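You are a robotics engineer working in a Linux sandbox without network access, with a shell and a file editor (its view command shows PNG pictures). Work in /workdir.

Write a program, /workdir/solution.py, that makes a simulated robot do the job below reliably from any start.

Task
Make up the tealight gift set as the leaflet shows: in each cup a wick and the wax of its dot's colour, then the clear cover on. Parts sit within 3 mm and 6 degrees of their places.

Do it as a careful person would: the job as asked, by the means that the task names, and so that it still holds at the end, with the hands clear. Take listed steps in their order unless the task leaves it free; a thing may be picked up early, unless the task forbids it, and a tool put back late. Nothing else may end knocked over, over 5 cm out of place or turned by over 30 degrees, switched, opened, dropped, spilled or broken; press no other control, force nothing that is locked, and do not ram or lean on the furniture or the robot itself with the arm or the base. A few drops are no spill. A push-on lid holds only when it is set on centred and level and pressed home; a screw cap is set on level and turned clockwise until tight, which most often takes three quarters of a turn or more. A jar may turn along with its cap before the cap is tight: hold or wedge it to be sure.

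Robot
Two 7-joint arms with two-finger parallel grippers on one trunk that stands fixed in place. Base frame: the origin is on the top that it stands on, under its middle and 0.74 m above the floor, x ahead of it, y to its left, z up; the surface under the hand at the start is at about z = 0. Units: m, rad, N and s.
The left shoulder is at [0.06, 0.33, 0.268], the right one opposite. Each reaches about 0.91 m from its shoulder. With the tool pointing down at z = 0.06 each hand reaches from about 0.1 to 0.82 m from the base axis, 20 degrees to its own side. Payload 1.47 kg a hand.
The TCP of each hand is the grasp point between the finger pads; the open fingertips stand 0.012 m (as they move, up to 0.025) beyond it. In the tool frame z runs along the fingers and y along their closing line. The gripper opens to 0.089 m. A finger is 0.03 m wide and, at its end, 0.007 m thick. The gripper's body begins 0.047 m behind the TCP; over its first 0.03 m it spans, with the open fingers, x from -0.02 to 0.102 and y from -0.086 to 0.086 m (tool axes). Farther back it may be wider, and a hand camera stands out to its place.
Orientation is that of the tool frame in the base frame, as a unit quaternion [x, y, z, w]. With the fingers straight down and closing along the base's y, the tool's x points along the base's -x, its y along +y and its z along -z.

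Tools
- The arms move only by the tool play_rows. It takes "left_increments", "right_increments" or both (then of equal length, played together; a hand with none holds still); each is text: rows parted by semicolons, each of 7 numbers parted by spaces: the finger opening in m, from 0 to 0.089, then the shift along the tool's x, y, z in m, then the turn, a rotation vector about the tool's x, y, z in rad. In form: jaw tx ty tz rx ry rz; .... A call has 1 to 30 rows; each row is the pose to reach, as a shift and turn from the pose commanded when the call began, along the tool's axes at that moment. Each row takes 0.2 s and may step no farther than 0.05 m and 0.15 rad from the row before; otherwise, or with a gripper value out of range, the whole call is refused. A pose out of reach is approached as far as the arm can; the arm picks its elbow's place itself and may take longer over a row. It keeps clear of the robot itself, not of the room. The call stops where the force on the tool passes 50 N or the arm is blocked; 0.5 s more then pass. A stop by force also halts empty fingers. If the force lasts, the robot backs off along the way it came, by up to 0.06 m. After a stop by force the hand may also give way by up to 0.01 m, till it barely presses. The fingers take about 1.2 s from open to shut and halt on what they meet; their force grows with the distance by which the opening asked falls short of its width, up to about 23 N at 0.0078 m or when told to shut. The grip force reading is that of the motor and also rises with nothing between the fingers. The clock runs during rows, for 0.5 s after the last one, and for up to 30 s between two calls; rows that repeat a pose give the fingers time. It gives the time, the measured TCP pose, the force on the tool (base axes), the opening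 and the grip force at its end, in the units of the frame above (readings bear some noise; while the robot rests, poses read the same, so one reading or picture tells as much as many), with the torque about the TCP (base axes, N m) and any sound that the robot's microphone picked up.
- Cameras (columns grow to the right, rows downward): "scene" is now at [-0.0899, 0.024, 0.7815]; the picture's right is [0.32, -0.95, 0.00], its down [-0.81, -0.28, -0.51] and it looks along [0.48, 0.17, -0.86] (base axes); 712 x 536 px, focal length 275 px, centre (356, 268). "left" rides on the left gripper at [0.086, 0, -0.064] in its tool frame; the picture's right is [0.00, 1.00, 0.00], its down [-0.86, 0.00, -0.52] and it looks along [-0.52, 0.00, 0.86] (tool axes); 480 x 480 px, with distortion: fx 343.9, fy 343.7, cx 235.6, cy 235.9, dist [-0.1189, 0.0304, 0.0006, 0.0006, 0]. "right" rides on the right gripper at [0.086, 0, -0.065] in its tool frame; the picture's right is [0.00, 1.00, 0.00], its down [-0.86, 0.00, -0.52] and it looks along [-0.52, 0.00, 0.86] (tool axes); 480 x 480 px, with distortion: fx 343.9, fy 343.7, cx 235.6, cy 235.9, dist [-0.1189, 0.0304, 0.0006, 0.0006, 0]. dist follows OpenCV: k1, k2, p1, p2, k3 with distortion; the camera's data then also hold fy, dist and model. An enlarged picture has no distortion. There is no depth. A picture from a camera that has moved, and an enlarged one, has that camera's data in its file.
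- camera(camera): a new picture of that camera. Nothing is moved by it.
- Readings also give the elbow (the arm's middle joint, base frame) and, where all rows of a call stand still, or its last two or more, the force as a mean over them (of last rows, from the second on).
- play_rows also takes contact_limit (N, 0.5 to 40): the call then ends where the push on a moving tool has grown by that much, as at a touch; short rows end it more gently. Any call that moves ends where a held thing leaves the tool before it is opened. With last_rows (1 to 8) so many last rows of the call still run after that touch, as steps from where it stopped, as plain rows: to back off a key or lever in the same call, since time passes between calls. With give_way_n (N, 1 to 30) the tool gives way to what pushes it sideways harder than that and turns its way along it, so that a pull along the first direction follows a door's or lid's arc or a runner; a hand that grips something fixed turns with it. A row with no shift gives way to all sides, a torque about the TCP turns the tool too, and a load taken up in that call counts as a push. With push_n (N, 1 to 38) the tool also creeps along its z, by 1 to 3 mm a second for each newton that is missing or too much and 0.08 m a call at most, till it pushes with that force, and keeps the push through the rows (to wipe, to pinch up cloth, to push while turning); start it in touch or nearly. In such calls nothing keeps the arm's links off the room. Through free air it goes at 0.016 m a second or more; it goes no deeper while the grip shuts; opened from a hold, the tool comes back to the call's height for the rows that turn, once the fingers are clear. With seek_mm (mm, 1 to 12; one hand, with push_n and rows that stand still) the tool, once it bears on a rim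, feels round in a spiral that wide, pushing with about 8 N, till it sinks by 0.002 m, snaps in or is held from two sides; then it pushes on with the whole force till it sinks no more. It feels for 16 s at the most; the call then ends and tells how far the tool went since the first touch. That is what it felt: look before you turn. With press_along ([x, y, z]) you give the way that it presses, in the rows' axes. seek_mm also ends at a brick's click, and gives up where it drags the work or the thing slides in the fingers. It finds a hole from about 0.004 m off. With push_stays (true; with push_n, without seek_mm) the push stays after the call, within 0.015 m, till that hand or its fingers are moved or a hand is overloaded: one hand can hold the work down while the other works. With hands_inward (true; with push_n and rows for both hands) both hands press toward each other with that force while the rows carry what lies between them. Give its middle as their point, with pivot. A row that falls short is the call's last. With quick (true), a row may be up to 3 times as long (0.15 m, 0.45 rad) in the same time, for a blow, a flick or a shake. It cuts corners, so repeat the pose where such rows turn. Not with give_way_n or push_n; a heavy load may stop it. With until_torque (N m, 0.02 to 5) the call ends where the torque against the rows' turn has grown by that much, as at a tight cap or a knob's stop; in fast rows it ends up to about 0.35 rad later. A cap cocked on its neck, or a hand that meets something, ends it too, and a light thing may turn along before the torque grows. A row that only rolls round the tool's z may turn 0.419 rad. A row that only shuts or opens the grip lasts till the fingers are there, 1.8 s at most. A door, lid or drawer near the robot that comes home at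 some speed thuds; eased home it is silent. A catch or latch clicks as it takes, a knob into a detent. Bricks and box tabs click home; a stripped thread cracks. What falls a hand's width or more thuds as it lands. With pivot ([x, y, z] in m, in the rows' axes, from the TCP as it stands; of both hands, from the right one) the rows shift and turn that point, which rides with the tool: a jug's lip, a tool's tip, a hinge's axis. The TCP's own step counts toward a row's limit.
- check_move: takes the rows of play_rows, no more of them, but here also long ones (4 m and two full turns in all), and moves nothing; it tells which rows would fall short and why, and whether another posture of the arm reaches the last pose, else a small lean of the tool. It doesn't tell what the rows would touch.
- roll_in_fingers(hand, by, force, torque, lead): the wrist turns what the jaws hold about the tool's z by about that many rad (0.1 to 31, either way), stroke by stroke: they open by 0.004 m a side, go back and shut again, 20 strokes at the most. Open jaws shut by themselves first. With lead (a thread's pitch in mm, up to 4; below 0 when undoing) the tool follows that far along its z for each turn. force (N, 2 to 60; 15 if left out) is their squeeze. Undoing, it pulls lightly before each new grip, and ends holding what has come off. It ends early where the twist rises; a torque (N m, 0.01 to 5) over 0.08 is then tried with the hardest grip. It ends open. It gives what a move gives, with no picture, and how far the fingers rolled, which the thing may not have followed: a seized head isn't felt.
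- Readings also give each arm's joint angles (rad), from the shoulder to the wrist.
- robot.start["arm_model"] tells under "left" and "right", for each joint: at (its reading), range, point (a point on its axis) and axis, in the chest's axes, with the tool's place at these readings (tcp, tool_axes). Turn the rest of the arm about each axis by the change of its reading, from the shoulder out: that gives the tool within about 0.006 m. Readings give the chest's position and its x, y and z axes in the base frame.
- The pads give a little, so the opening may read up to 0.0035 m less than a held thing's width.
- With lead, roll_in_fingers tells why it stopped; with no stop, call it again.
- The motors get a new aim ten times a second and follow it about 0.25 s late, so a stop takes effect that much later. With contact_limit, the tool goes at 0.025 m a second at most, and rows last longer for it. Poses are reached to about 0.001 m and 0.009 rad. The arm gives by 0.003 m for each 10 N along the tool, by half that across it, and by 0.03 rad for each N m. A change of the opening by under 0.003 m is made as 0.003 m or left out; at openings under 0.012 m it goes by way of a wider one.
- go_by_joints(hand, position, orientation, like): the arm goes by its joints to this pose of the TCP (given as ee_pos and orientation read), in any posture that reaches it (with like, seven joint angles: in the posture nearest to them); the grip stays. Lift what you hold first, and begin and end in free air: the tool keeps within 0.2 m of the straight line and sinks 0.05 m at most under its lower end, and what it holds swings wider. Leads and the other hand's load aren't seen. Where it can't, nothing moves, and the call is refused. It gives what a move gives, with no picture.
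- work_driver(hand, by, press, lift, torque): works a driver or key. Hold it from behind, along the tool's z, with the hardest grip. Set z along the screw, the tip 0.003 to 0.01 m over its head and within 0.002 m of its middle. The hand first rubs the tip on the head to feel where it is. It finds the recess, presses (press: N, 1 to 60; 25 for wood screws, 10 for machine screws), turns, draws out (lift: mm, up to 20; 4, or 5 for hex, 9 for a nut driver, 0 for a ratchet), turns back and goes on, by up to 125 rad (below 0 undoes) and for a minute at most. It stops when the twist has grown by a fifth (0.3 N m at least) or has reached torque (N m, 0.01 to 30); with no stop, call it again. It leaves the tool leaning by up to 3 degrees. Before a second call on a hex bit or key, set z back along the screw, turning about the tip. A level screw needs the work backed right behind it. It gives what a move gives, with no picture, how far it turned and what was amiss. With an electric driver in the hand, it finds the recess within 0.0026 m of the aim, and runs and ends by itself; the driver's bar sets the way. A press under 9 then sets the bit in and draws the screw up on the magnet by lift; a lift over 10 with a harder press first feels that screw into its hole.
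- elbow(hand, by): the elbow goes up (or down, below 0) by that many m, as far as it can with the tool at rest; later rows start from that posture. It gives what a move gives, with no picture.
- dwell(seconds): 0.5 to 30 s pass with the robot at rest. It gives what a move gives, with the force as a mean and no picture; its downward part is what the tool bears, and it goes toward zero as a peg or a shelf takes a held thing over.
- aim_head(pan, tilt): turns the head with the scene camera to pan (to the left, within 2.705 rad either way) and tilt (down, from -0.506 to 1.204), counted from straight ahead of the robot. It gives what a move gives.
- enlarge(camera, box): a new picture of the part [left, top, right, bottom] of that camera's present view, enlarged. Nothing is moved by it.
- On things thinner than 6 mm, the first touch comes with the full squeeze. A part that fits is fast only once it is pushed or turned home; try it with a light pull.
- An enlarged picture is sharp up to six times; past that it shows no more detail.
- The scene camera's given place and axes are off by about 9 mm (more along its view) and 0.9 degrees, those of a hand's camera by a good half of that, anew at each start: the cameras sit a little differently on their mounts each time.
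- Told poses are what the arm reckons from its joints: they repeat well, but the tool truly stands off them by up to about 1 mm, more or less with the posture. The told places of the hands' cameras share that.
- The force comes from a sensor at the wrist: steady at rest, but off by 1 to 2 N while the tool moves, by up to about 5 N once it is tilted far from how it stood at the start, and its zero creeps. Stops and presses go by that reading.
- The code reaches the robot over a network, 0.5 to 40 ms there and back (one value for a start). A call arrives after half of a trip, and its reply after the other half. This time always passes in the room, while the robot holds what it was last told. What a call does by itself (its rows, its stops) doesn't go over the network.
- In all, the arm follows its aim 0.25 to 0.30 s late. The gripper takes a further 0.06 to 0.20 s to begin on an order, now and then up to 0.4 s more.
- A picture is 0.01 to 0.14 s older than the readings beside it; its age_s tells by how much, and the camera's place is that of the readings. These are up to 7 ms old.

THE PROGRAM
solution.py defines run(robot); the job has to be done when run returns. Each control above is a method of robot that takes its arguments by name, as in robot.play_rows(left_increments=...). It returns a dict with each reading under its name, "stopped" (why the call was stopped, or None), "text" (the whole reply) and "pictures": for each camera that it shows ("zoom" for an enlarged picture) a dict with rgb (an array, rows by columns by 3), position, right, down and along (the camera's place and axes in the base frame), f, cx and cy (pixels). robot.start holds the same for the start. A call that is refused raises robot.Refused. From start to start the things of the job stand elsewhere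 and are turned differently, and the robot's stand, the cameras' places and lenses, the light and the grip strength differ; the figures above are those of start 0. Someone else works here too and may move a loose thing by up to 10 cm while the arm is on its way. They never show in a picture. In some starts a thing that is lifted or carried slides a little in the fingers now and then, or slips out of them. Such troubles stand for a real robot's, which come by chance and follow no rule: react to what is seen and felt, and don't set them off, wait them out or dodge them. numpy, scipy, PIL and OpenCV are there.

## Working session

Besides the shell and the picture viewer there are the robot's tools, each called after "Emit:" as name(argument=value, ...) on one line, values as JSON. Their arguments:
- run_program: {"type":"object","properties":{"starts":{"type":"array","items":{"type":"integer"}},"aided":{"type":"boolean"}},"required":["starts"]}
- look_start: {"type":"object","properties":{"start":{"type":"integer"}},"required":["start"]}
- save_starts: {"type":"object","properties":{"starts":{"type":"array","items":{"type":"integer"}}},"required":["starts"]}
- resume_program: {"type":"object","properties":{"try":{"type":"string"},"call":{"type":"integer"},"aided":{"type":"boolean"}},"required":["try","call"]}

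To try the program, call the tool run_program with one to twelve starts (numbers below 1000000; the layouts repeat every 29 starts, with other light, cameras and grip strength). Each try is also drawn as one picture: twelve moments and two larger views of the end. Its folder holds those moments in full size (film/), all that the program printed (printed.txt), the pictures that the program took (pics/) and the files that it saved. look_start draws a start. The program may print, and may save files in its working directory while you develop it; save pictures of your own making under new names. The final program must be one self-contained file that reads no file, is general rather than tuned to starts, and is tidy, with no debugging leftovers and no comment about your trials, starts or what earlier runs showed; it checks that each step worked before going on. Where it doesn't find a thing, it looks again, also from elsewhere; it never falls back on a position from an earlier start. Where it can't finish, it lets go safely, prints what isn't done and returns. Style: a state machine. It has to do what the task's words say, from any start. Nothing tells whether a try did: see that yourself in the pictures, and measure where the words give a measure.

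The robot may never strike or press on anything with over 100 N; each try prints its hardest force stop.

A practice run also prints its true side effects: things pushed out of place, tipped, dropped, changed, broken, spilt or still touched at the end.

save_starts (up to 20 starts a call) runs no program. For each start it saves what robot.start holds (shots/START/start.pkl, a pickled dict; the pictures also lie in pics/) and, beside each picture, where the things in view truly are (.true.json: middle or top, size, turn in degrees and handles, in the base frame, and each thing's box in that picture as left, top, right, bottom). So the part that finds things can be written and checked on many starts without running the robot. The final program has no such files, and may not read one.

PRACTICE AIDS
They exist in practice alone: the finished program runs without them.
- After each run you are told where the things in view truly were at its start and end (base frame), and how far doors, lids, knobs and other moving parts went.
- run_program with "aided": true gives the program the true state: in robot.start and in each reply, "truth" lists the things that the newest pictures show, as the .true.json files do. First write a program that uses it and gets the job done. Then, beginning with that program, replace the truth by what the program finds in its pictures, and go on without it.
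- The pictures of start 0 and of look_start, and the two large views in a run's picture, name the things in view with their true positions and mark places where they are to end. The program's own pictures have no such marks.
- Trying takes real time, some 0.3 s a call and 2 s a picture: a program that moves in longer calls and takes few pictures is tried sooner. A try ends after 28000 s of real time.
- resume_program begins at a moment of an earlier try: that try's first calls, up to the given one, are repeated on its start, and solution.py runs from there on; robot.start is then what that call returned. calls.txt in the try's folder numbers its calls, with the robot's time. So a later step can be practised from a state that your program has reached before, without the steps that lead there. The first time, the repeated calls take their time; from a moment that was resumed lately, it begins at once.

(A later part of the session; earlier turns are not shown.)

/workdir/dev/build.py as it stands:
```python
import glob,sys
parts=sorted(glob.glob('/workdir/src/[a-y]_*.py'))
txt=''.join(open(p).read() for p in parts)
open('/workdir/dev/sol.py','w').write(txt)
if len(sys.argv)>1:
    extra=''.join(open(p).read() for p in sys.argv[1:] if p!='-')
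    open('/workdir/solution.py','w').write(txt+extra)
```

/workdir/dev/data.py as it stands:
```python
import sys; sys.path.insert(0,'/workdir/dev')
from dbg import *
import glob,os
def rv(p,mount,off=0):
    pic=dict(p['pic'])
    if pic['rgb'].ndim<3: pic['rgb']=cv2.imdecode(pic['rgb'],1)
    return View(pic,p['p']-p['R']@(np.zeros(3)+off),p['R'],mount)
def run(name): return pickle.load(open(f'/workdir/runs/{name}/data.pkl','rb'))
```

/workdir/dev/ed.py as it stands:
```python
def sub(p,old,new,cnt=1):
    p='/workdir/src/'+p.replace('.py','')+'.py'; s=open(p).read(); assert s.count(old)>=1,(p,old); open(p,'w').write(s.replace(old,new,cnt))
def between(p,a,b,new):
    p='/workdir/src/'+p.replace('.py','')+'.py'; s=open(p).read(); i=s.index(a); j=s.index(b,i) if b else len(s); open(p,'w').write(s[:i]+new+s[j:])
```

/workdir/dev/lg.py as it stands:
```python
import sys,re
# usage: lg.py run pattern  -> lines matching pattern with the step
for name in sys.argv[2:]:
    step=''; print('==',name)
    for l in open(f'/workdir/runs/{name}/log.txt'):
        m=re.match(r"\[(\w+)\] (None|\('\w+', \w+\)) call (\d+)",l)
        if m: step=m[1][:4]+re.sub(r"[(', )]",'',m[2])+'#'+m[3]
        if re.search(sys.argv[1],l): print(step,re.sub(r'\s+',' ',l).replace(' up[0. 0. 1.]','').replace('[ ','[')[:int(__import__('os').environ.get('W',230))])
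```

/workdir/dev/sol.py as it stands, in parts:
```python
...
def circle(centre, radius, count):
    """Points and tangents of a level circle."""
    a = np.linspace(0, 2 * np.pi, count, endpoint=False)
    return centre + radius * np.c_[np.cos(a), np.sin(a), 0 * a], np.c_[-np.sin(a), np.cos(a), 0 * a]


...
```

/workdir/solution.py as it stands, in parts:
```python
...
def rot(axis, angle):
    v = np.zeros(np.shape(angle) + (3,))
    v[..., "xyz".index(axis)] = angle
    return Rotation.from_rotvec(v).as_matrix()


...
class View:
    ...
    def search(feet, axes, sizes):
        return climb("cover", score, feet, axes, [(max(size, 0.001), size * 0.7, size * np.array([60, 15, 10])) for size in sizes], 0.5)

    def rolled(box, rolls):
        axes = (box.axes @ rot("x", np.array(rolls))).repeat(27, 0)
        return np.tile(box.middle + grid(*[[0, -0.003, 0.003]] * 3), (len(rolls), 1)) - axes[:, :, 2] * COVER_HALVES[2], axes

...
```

```bash
cd /workdir/dev && W=230 python3 lg.py 'SETBACK|stop:|loose|located|shift|drag|pressed|pick|set down' 021_start255 | cut -c1-230; grep -A2 " drag \[" ../runs/021_start255/log.txt | head -12
```

```text
== 021_start255
searcoverNone#40  loose 0 missing ['cover'] [] 
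searcoverNone#40  !! SETBACK no such part is in sight w 0.0888 
takecoverNone#102  loose 1 missing [] ['<cover [336.5 514.8 36.2] up[-0.02 -1. -0.01] t90 s0.91 err[-0.5 -0.2 0.2] t90>'] 
locacoverNone#102  located <cover [336.6 515.2 34.8] up[-0.01 -1. -0.03] t92 s0.92 err[-0.4 0.2 -1.2] t90> 
grascoverNone#108  !! SETBACK there is no room to take the part w 0.0888 
dragcoverNone#110 [drag] ('cover', None) call 110 clock 2060 real 293 cpu 113 
dragcoverNone#110  drag [0.3366 0.5152 0.0863] [[0.2588 -0.9659 0. ] 
dragcoverNone#110  pressed [0.0003 0.0001 0.0005] 
dragcoverNone#110  dragged [0.001 -0.0397 0.0047] 
locacoverNone#117  located <cover [335.7 516.8 34.4] up[-0.01 -1. -0.05] t93 s0.74 err[-0.3 0.8 -1.6] t90> 
grascoverNone#126  !! SETBACK there is no room to take the part w 0.0888 
dragcoverNone#128 [drag] ('cover', None) call 128 clock 2090 real 326 cpu 115 
dragcoverNone#128  drag [0.3357 0.5168 0.0865] [[1. -0. 0.] 
dragcoverNone#128  pressed [0.0004 0.001 0.0002] 
dragcoverNone#128  dragged [-0.0268 -0.0276 0.0004] 
locacoverNone#135  located <cover [335.6 515.4 37.1] up[-0.01 -1. -0.02] t91 s0.82 err[0.6 -0.6 1.1] t90> 
grascoverNone#143  !! SETBACK there is no room to take the part w 0.0888 
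dragcoverNone#145 [drag] ('cover', None) call 145 clock 2122 real 368 cpu 118 
dragcoverNone#145  drag [0.3356 0.5154 0.0885] [[1. -0. 0.] 
dragcoverNone#145  pressed [0. 0.0003 -0.0016] 
dragcoverNone#145  dragged [0.0003 -0.0403 0.0008] 
locacoverNone#152  located <cover [335.7 466.4 32.6] up[-0. 0.01 -1. ] t179 s0.79 err[0.7 -0.6 0.6] t180> 
grascoverNone#160  pick [0.3358 0.4661 0.0676] [-0.0033 0.0088 -1. ] 0.087 <cover [-0. -0. 35.] up[0. -0. 1.] t0 s0.79> 
grascoverNone#160  shift [0.0005 0.0005 0. ] 0.452 
set_coverNone#171  set down [0.3425 0.3484 0.0569] [-0.0007 0.9134 -0.407 ] 4.590 <cover [342.5 380. 42.8] up[0. 0.91 -0.41] t114 s0.79> 
locacoverNone#177  located <cover [341.6 365.1 36.6] up[0. 1. -0.02] t91 s0.88 err[0.6 0.1 0.6] t90> 
grascoverNone#186  pick [0.3415 0.3657 0.0654] [0.0037 -0.0184 -0.9998] 0.056 <cover [0. 0. 28.8] up[0. -1. -0.] t90 s0.88> 
grascoverNone#186  shift [0.0016 -0.0006 0. ] 0.516 
set_coverNone#197  set down [0.3424 0.3553 0.0578] [0.0003 0.8525 -0.5227] 1.764 <cover [342.5 380. 42.6] up[0. 0.52 0.85] t32 s0.88 err[1.5 15. 6.6] t90> 
locacoverNone#203  located <cover [341.4 359.9 32.8] up[-0. 0.02 1. ] t1 s0.92 err[0.4 -0.1 0.8] t0> 
grascoverNone#211  pick [0.3413 0.3604 0.0578] [0.0039 -0.0165 -0.9999] 0.062 <cover [-0. 0. 25.] up[-0. 0. -1.] t180 s0.92> 
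grascoverNone#211  shift [0.0003 -0.0005 0. ] 0.684 
   drag [0.3366 0.5152 0.0863] [[ 0.2588 -0.9659  0.    ]
 [-0.9659 -0.2588  0.    ]
 [ 0.      0.     -1.    ]] 0.098 [-0.   -0.04  0.  ] 
--
   drag [0.3357 0.5168 0.0865] [[ 1. -0.  0.]
 [-0. -1.  0.]
 [ 0.  0. -1.]] 0.158 [-0.0283 -0.0283  0.    ] 
--
   drag [0.3356 0.5154 0.0885] [[ 1. -0.  0.]
 [-0. -1.  0.]
 [ 0.  0. -1.]] 0.099 [-0.   -0.04  0.  ] 
```

```bash
cd /workdir/dev && python3 -c "
from ed import *
sub('l_plan','ways = circle(0, 0.04, 16)[0]','ways = circle(0, 0.06, 16)[0]')
sub('m_machine','''        part.foot = part.foot + way / 2
        return self.locate''','''        return self.survey''')
"; python3 mkres.py 020_start249 887
```

```text
recover ('cover', None) None {'wax', 'cup', 'cover', 'wick'} 12
```

Emit:
resume_program(try="020_start249", call=887, aided=true)

```text
start 249: the program ran to its end; ended at 2011 s after 284 calls; force stops 0; side effects: none; picture: runs/022_start249/film.png
truly, at the start (base frame, m): tealight holder middle [0.276, 0.21, 0.012], turned -37.0 degrees; deep metal cup middle [0.434, 0.434, 0.019], turned 5.0 degrees; pressed wax blank middle [0.321, -0.006, 0.021], turned 174.0 degrees; deep metal cup middle [0.257, 0.446, 0.019], turned -122.0 degrees; waxed wick middle [0.436, 0.332, 0.019], turned 115.0 degrees; pressed wax blank middle [0.249, -0.114, 0.021], turned 87.0 degrees; deep metal cup middle [0.356, 0.389, 0.019], turned 63.0 degrees; pressed wax blank middle [0.245, 0.045, 0.021], turned -142.0 degrees; deep metal cup middle [0.373, 0.454, 0.019], turned 90.0 degrees; pressed wax blank middle [0.262, -0.046, 0.021], turned 90.0 degrees; clear cover middle [0.425, -0.122, 0.032], turned -15.0 degrees; gift set leaflet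 middle [0.577, 0.158, 0.133], turned -91.0 degrees; wax board middle [0.326, -0.078, 0.005], turned -93.0 degrees; cup board middle [0.333, 0.451, 0.005], turned -90.0 degrees; folded teal t-shirt middle [0.379, -0.379, 0.029], turned -89.0 degrees; folded teal t-shirt middle [0.396, -0.374, 0.009], turned -91.0 degrees
truly, at the end (base frame, m): tealight holder middle [0.276, 0.211, 0.012], turned -37.0 degrees; deep metal cup middle [0.339, 0.167, 0.026], turned 3.0 degrees; waxed wick middle [0.339, 0.167, 0.038], turned 122.0 degrees; pressed wax blank middle [0.218, 0.262, 0.031], turned 79.0 degrees; deep metal cup middle [0.299, 0.199, 0.026], turned -166.0 degrees; waxed wick middle [0.3, 0.2, 0.038], turned 85.0 degrees; pressed wax blank middle [0.259, 0.23, 0.031], turned 127.0 degrees; deep metal cup middle [0.259, 0.23, 0.026], turned -57.0 degrees; pressed wax blank middle [0.3, 0.199, 0.031], turned -121.0 degrees; deep metal cup middle [0.218, 0.261, 0.026], turned -74.0 degrees; waxed wick middle [0.218, 0.262, 0.038], turned -128.0 degrees; pressed wax blank middle [0.339, 0.167, 0.031], turned 163.0 degrees; clear cover middle [0.279, 0.215, 0.039], turned -37.0 degrees; cup board middle [0.333, 0.451, 0.005], turned -90.0 degrees; gift set leaflet middle [0.577, 0.158, 0.133], turned -91.0 degrees
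the cover: there is no clear way
the cover: there is no room to take the part
the cover: the fingers missed the part
The gift set is made up.
calls 284 real 530
```

```bash
cd /workdir/dev && W=200 python3 lg.py 'SETBACK|stop:|loose|located|shift|drag|pressed|pick|set down' 022_start249 | cut -c1-200; python3 mkres.py 020_start244 892
```

```text
== 022_start249
takecoverNone#41  !! SETBACK there is no clear way w 0.0888 
takecoverNone#82  loose 1 missing [] ['<cover [453.4 -29.4 30. ] up[-0.21 0.01 -0.98] t168 s0.82 err[0.4 0.6 0. ] t169>'] 
locacoverNone#82  located <cover [453.8 -30.2 29.1] up[-0.1 0.03 -0.99] t174 s0.70 err[0.8 -0.2 -0.9] t169> 
grascoverNone#88  !! SETBACK there is no room to take the part w 0.0888 
dragcoverNone#90 [drag] ('cover', None) call 90 clock 1652 real 200 cpu 66 
dragcoverNone#90  drag [0.4503 -0.0312 0.0608] [[-0.9551 -0.2588 0.1443] 
dragcoverNone#90  pressed [0.0003 0.0002 -0.0046] 
dragcoverNone#90  dragged [-0.0597 0.0001 -0.0046] 
takecoverNone#134  loose 1 missing [] ['<cover [399.2 -27.6 33.2] up[0.01 -0.01 -1. ] t179 s0.73 err[-0.8 0.4 1.2] t180>'] 
locacoverNone#134  located <cover [399.5 -28. 32.9] up[-0.03 -0.01 -1. ] t178 s0.74 err[-0.5 0. 0.9] t180> 
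grascoverNone#140  pick [0.4005 -0.0276 0.0679] [-0.0303 -0.0107 -0.9995] 0.096 <cover [-0. 0. 35.] up[-0. -0. 1.] t0 s0.74> 
grascoverNone#140  shift [-0.0002 -0.0009 0. ] 0.553 
set_coverNone#151  set down [0.351 0.0064 0.0566] [-0.4585 -0.79 -0.407 ] 4.795 <cover [335. -20. 42.8] up[-0.46 -0.79 -0.41] t114 s0.74> 
locacoverNone#157  located <cover [340.8 -8.9 37.2] up[-0.5 -0.86 -0.03] t92 s0.86 err[-0.2 0.1 1.2] t90> 
grascoverNone#167  pick [0.3405 -0.0098 0.066 ] [0.0108 0.031 -0.9995] 0.059 <cover [0. -0. 28.8] up[-0. 1. 0.] t90 s0.86> 
grascoverNone#167  shift [0.0037 -0.0005 0. ] 0.458 
set_coverNone#178  set down [0.3477 -0.0409 0.0576] [-0.4281 0.7372 -0.5227] 2.032 <cover [335. -20. 42.6] up[-0.26 0.45 0.85] t32 s0.86 err[-6. -11. 6.6] t90> 
locacoverNone#185  located <cover [345.5 -31.1 30.8] up[0.49 -0.85 -0.2 ] t101 s0.74 err[-2.5 3.9 -1.2] t0> 
grascoverNone#193  pick [0.3483 -0.036 0.0591] [-0.0979 0.1707 -0.9805] 0.172 <cover [0. 0. 28.8] up[0. -1. -0.] t90 s0.74> 
grascoverNone#193  shift [-0.0003 0.0013 0. ] 0.346 
grascoverNone#193  !! SETBACK the fingers missed the part w 0.0559 
takecoverNone#247  loose 1 missing [] [] 
locacoverNone#247  located <cover [346.3 -31.9 32.2] up[-0. 0. 1.] t0 s0.95 err[0.3 0.1 0.2] t0> 
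grascoverNone#253  pick [0.3463 -0.0318 0.0572] [0.003 -0.0032 -1. ] 0.060 <cover [0. 0. 25.] up[-0. -0. -1.] t180 s0.95> 
grascoverNone#253  shift [-0.0005 0.0001 0. ] 0.739 
survey ('cover', None) None {'cup', 'cover', 'wick', 'wax'} 12
```

Emit:
resume_program(try="020_start244", call=892, aided=true)

```text
start 244: the program ran to its end; ended at 1989 s after 292 calls; force stops 0; side effects: none; picture: runs/023_start244/film.png
truly, at the start (base frame, m): tealight holder middle [0.344, 0.185, 0.012], turned 131.0 degrees; deep metal cup middle [0.241, 0.371, 0.019], turned 73.0 degrees; pressed wax blank middle [0.335, -0.047, 0.021], turned 96.0 degrees; deep metal cup middle [0.309, 0.466, 0.019], turned -19.0 degrees; pressed wax blank middle [0.25, -0.125, 0.021], turned 90.0 degrees; deep metal cup middle [0.336, 0.38, 0.019], turned -33.0 degrees; pressed wax blank middle [0.307, 0.043, 0.018], turned -75.0 degrees; deep metal cup middle [0.428, 0.442, 0.019], turned 46.0 degrees; pressed wax blank middle [0.217, 0.001, 0.021], turned 19.0 degrees; clear cover middle [0.401, -0.085, 0.032], turned -90.0 degrees; gift set leaflet middle [0.61, 0.177, 0.133], turned -89.0 degrees; wax board middle [0.325, -0.085, 0.005], turned -90.0 degrees; cup board middle [0.325, 0.445, 0.005], turned -90.0 degrees; folded teal t-shirt middle [0.379, -0.379, 0.029], turned -89.0 degrees; folded teal t-shirt middle [0.396, -0.374, 0.009], turned -91.0 degrees
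truly, at the end (base frame, m): tealight holder middle [0.344, 0.185, 0.012], turned 131.0 degrees; deep metal cup middle [0.357, 0.163, 0.026], turned 15.0 degrees; waxed wick middle [0.391, 0.125, 0.038], turned 69.0 degrees; pressed wax blank middle [0.391, 0.125, 0.031], turned -150.0 degrees; deep metal cup middle [0.29, 0.24, 0.026], turned -49.0 degrees; pressed wax blank middle [0.357, 0.163, 0.031], turned 135.0 degrees; deep metal cup middle [0.324, 0.2, 0.026], turned -110.0 degrees; waxed wick middle [0.29, 0.24, 0.038], turned -130.0 degrees; pressed wax blank middle [0.323, 0.199, 0.031], turned -48.0 degrees; deep metal cup middle [0.391, 0.124, 0.026], turned -29.0 degrees; waxed wick middle [0.357, 0.163, 0.038], turned -129.0 degrees; pressed wax blank middle [0.29, 0.24, 0.031], turned -59.0 degrees; clear cover middle [0.34, 0.182, 0.039], turned 132.0 degrees; cup board middle [0.325, 0.445, 0.005], turned -90.0 degrees; gift set leaflet middle [0.61, 0.177, 0.133], turned -89.0 degrees
the cover: no such part is in sight
the cover: the move was cut short
the cover: the move was cut short
The gift set is made up.
calls 292 real 670
```

```bash
cd /workdir/dev && W=200 python3 lg.py 'SETBACK|stop:|loose|located|shift|drag|pressed|pick|set down|examined' 023_start244 | cut -c1-200
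```

```text
== 023_start244
inspcoverNone#34  examined ('cover', None) 0.514 None None 
searcoverNone#41  loose 0 missing ['cover'] [] 
searcoverNone#41  !! SETBACK no such part is in sight w 0.0888 
inspcoverNone#85  examined ('cover', None) 0.628 None None 
takecoverNone#91  loose 1 missing [] ['<cover [375.7 229.5 59.1] up[-0.22 -0.4 -0.89] t153 s0.79 err[0.7 -0.5 2.1] t154>'] 
locacoverNone#91  located <cover [375.4 229.7 57.3] up[-0.21 -0.37 -0.9 ] t155 s0.67 err[0.4 -0.3 0.3] t154> 
grascoverNone#97  pick [0.3828 0.2427 0.089 ] [-0.2114 -0.3728 -0.9035] 0.262 <cover [0. 0. 35.] up[0. -0. 1.] t0 s0.67> 
grascoverNone#97  shift [0.0011 0. 0. ] 0.355 
set_coverNone#108  set down [0.3584 0.3769 0.0572] [-0.4513 0.7941 -0.407 ] 4.835 <cover [342.5 405. 42.8] up[-0.46 0.79 -0.41] t114 s0.67> 
locacoverNone#114  located <cover [348.9 392.6 37.6] up[-0.5 0.87 0. ] t90 s0.92 err[0.9 -0.4 1.6] t90> 
grascoverNone#122  pick [0.3485 0.3923 0.0664] [0.0123 0.0119 -0.9999] 0.069 <cover [-0. -0. 28.8] up[-0. -1. -0.] t90 s0.92> 
grascoverNone#122  shift [0.0011 0.0009 0. ] 0.455 
set_coverNone#133  set down [0.3523 0.4586 0.0578] [-0.4318 0.7351 -0.5227] 1.969 <cover [340. 480. 42.6] up[-0.26 0.45 0.85] t32 s0.92> 
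locacoverNone#139  located <cover [348.6 461.9 33.1] up[-0.02 0.02 1. ] t2 s0.99 err[0.6 -0.1 1.1] t0> 
grascoverNone#147  pick [0.3481 0.4624 0.0581] [0.0168 -0.0202 -0.9997] 0.062 <cover [0. -0. 25.] up[-0. -0. -1.] t180 s0.99> 
grascoverNone#147  shift [0.0007 -0.0001 0. ] 0.676 
carrcoverNone#158  #159 play_rows stop: stopped in row 4 (left hand): the held thing left the tool; the commanded pose is now the measured one [] p [0.3613, 0.3672, 0.1803] F [-1.2, 0.1, -0.1] w 0.048
carrcoverNone#158  !! SETBACK the move was cut short w 0.048 
inspcoverNone#191  examined ('cover', None) 0.747 None None 
takecoverNone#197  loose 1 missing [] [] 
locacoverNone#197  located <cover [358.2 422.9 32.3] up[0. -0. 1.] t0 s0.96 err[0.2 -0.1 0.3] t0> 
grascoverNone#203  pick [0.3582 0.4227 0.0573] [-0. 0.0048 -1. ] 0.060 <cover [-0. 0. 25.] up[0. 0. -1.] t180 s0.96> 
grascoverNone#203  shift [-0.0003 0.0002 0. ] 0.713 
grascoverNone#203  #213 play_rows stop: stopped in row 2 (left hand): the held thing left the tool; the commanded pose is now the measured one [] p [0.3587, 0.4224, 0.0783] F [-0.3, -0.6, 1.7] w 0.048
grascoverNone#203  !! SETBACK the move was cut short w 0.048 
inspcoverNone#247  examined ('cover', None) 0.761 None None 
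takecoverNone#253  loose 1 missing [] [] 
locacoverNone#253  located <cover [358.7 423.2 33. ] up[-0.01 -0. 1. ] t1 s0.98 err[0.7 0.2 1. ] t0> 
grascoverNone#259  pick [0.356 0.422 0.0578] [0.144 0.0656 -0.9874] 0.595 <cover [1. -0. 24.9] up[-0.15 0. -0.99] t171 s0.98> 
grascoverNone#259  shift [-0.0009 -0.0001 0. ] 0.599 
vericoverNone#283  examined ('cover', None) 0.736 <cover [341.1 182.5 38.6] up[-0.01 -0. 1. ] t1 s0.53 err[1.1 0.5 -0.4] t0> [0.4178 1.0971 0.038 ] 
```

```bash
cd /workdir/dev && python3 -c "
from ed import *
sub('g_room','''search(*rolled(box, [quarter * np.pi / 2]), (0.002''','''search(*rolled(box, quarter * np.pi / 2 + np.array([-0.2, 0, 0.2])), (0.003, 0.002''')
sub('g_room','''rot(\"x\", np.array(rolls))''','''rot(\"x\", rolls)''')
"; cd ..; python3 dev/build.py dev/spy.py; cd dev; python3 tcov.py '022_*,023_*,021_*,020_start247' locate; tail -8 ../solution.py
```

```text
247 553 t0 <err[ 0.4 -1.  0.7] up[-0.01 0.01 1. ] pitch0.01 dyaw-1 s0.97> 2s
247 647 t180 <err[ 0.7 -0.3 0.7] up[-0.  -0.01 -1. ] pitch0.00 dyaw0 s0.67> 2s
247 762 t180 <err[ 0.6 -0.2 0.7] up[-0.  0.01 -1. ] pitch0.00 dyaw-0 s0.66> 2s
247 943 t180 <err[ 0.5 -0.3 0.6] up[-0. 0. -1.] pitch0.00 dyaw0 s0.65> 2s
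255 102 t90 <err[-0.7 0.2 -1.3] up[-0.02 -1.  -0.04] pitch-0.01 dyaw0 s0.92> 2s
255 117 t90 <err[-0.3 -0.8 1. ] up[-0.01 -1.  0.02] pitch-0.01 dyaw179 s0.75> 2s
255 135 t90 <err[ 0.5 -0.4 1. ] up[-0.01 -1.  -0.02] pitch-0.01 dyaw179 s0.83> 2s
255 152 t180 <err[ 0.4 -0.5 1.2] up[-0.01 0.  -1. ] pitch0.01 dyaw-180 s0.80> 2s
255 177 t90 <err[ 0.7 -0.5 0.7] up[-0.02 1.  0. ] pitch0.01 dyaw1 s0.88> 2s
255 203 t0 <err[ 0.1 -0.1 0.8] up[-0.  0.02 1. ] pitch0.00 dyaw-0 s0.92> 2s
249 82 t169 <err[ 0.7 -0.1 -1. ] up[-0.1  0.03 -0.99] pitch-0.03 dyaw0 s0.70> 2s
249 134 t180 <err[-0.4 0.2 0.5] up[ 0.01 0.  -1. ] pitch0.00 dyaw-0 s0.74> 2s
249 157 t90 <err[-0.2 0.2 1.3] up[-0.5 -0.86 -0.04] pitch0.01 dyaw180 s0.86> 2s
249 185 t0 <err[-0.2 -0.3 0.5] up[0. 0. 1.] pitch0.00 dyaw-0 s0.89> 2s
249 247 t0 <err[0.1 0.1 0.2] up[-0.  0.01 1. ] pitch-0.00 dyaw0 s0.95> 2s
244 91 t154 <err[0.4 0.1 0.5] up[-0.21 -0.39 -0.9 ] pitch-0.26 dyaw-180 s0.67> 2s
244 114 t90 <err[ 1.2 -0.6 0.9] up[-0.5  0.87 -0. ] pitch0.01 dyaw-180 s0.92> 2s
244 139 t0 <err[ 0.6 -0.2 0.7] up[-0.01 0.01 1. ] pitch-0.00 dyaw-0 s0.98> 2s
244 197 t0 <err[0.1 0.1 0.4] up[-0. -0. 1.] pitch-0.00 dyaw-0 s0.96> 2s
244 253 t0 <err[0.6 0.2 1.3] up[-0.01 0.  1. ] pitch-0.01 dyaw0 s0.98> 2s
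        if a[0]=='held': extra='world '+s.fmt(a[1].out_of(s.arm.place,s.arm.axes))+s.fmt(a[2].out_of(s.arm.place,s.arm.axes))
        print('  ',*[s.fmt(x) for x in a],extra,file=s.log)
def run(robot):
    m=SpyMachine(robot)
    try: m.run()
    except KeyboardInterrupt: print('CAP')
    finally: m.save()
    print('calls',m.robot.n,'real',round(time.time()-m.t0))
```

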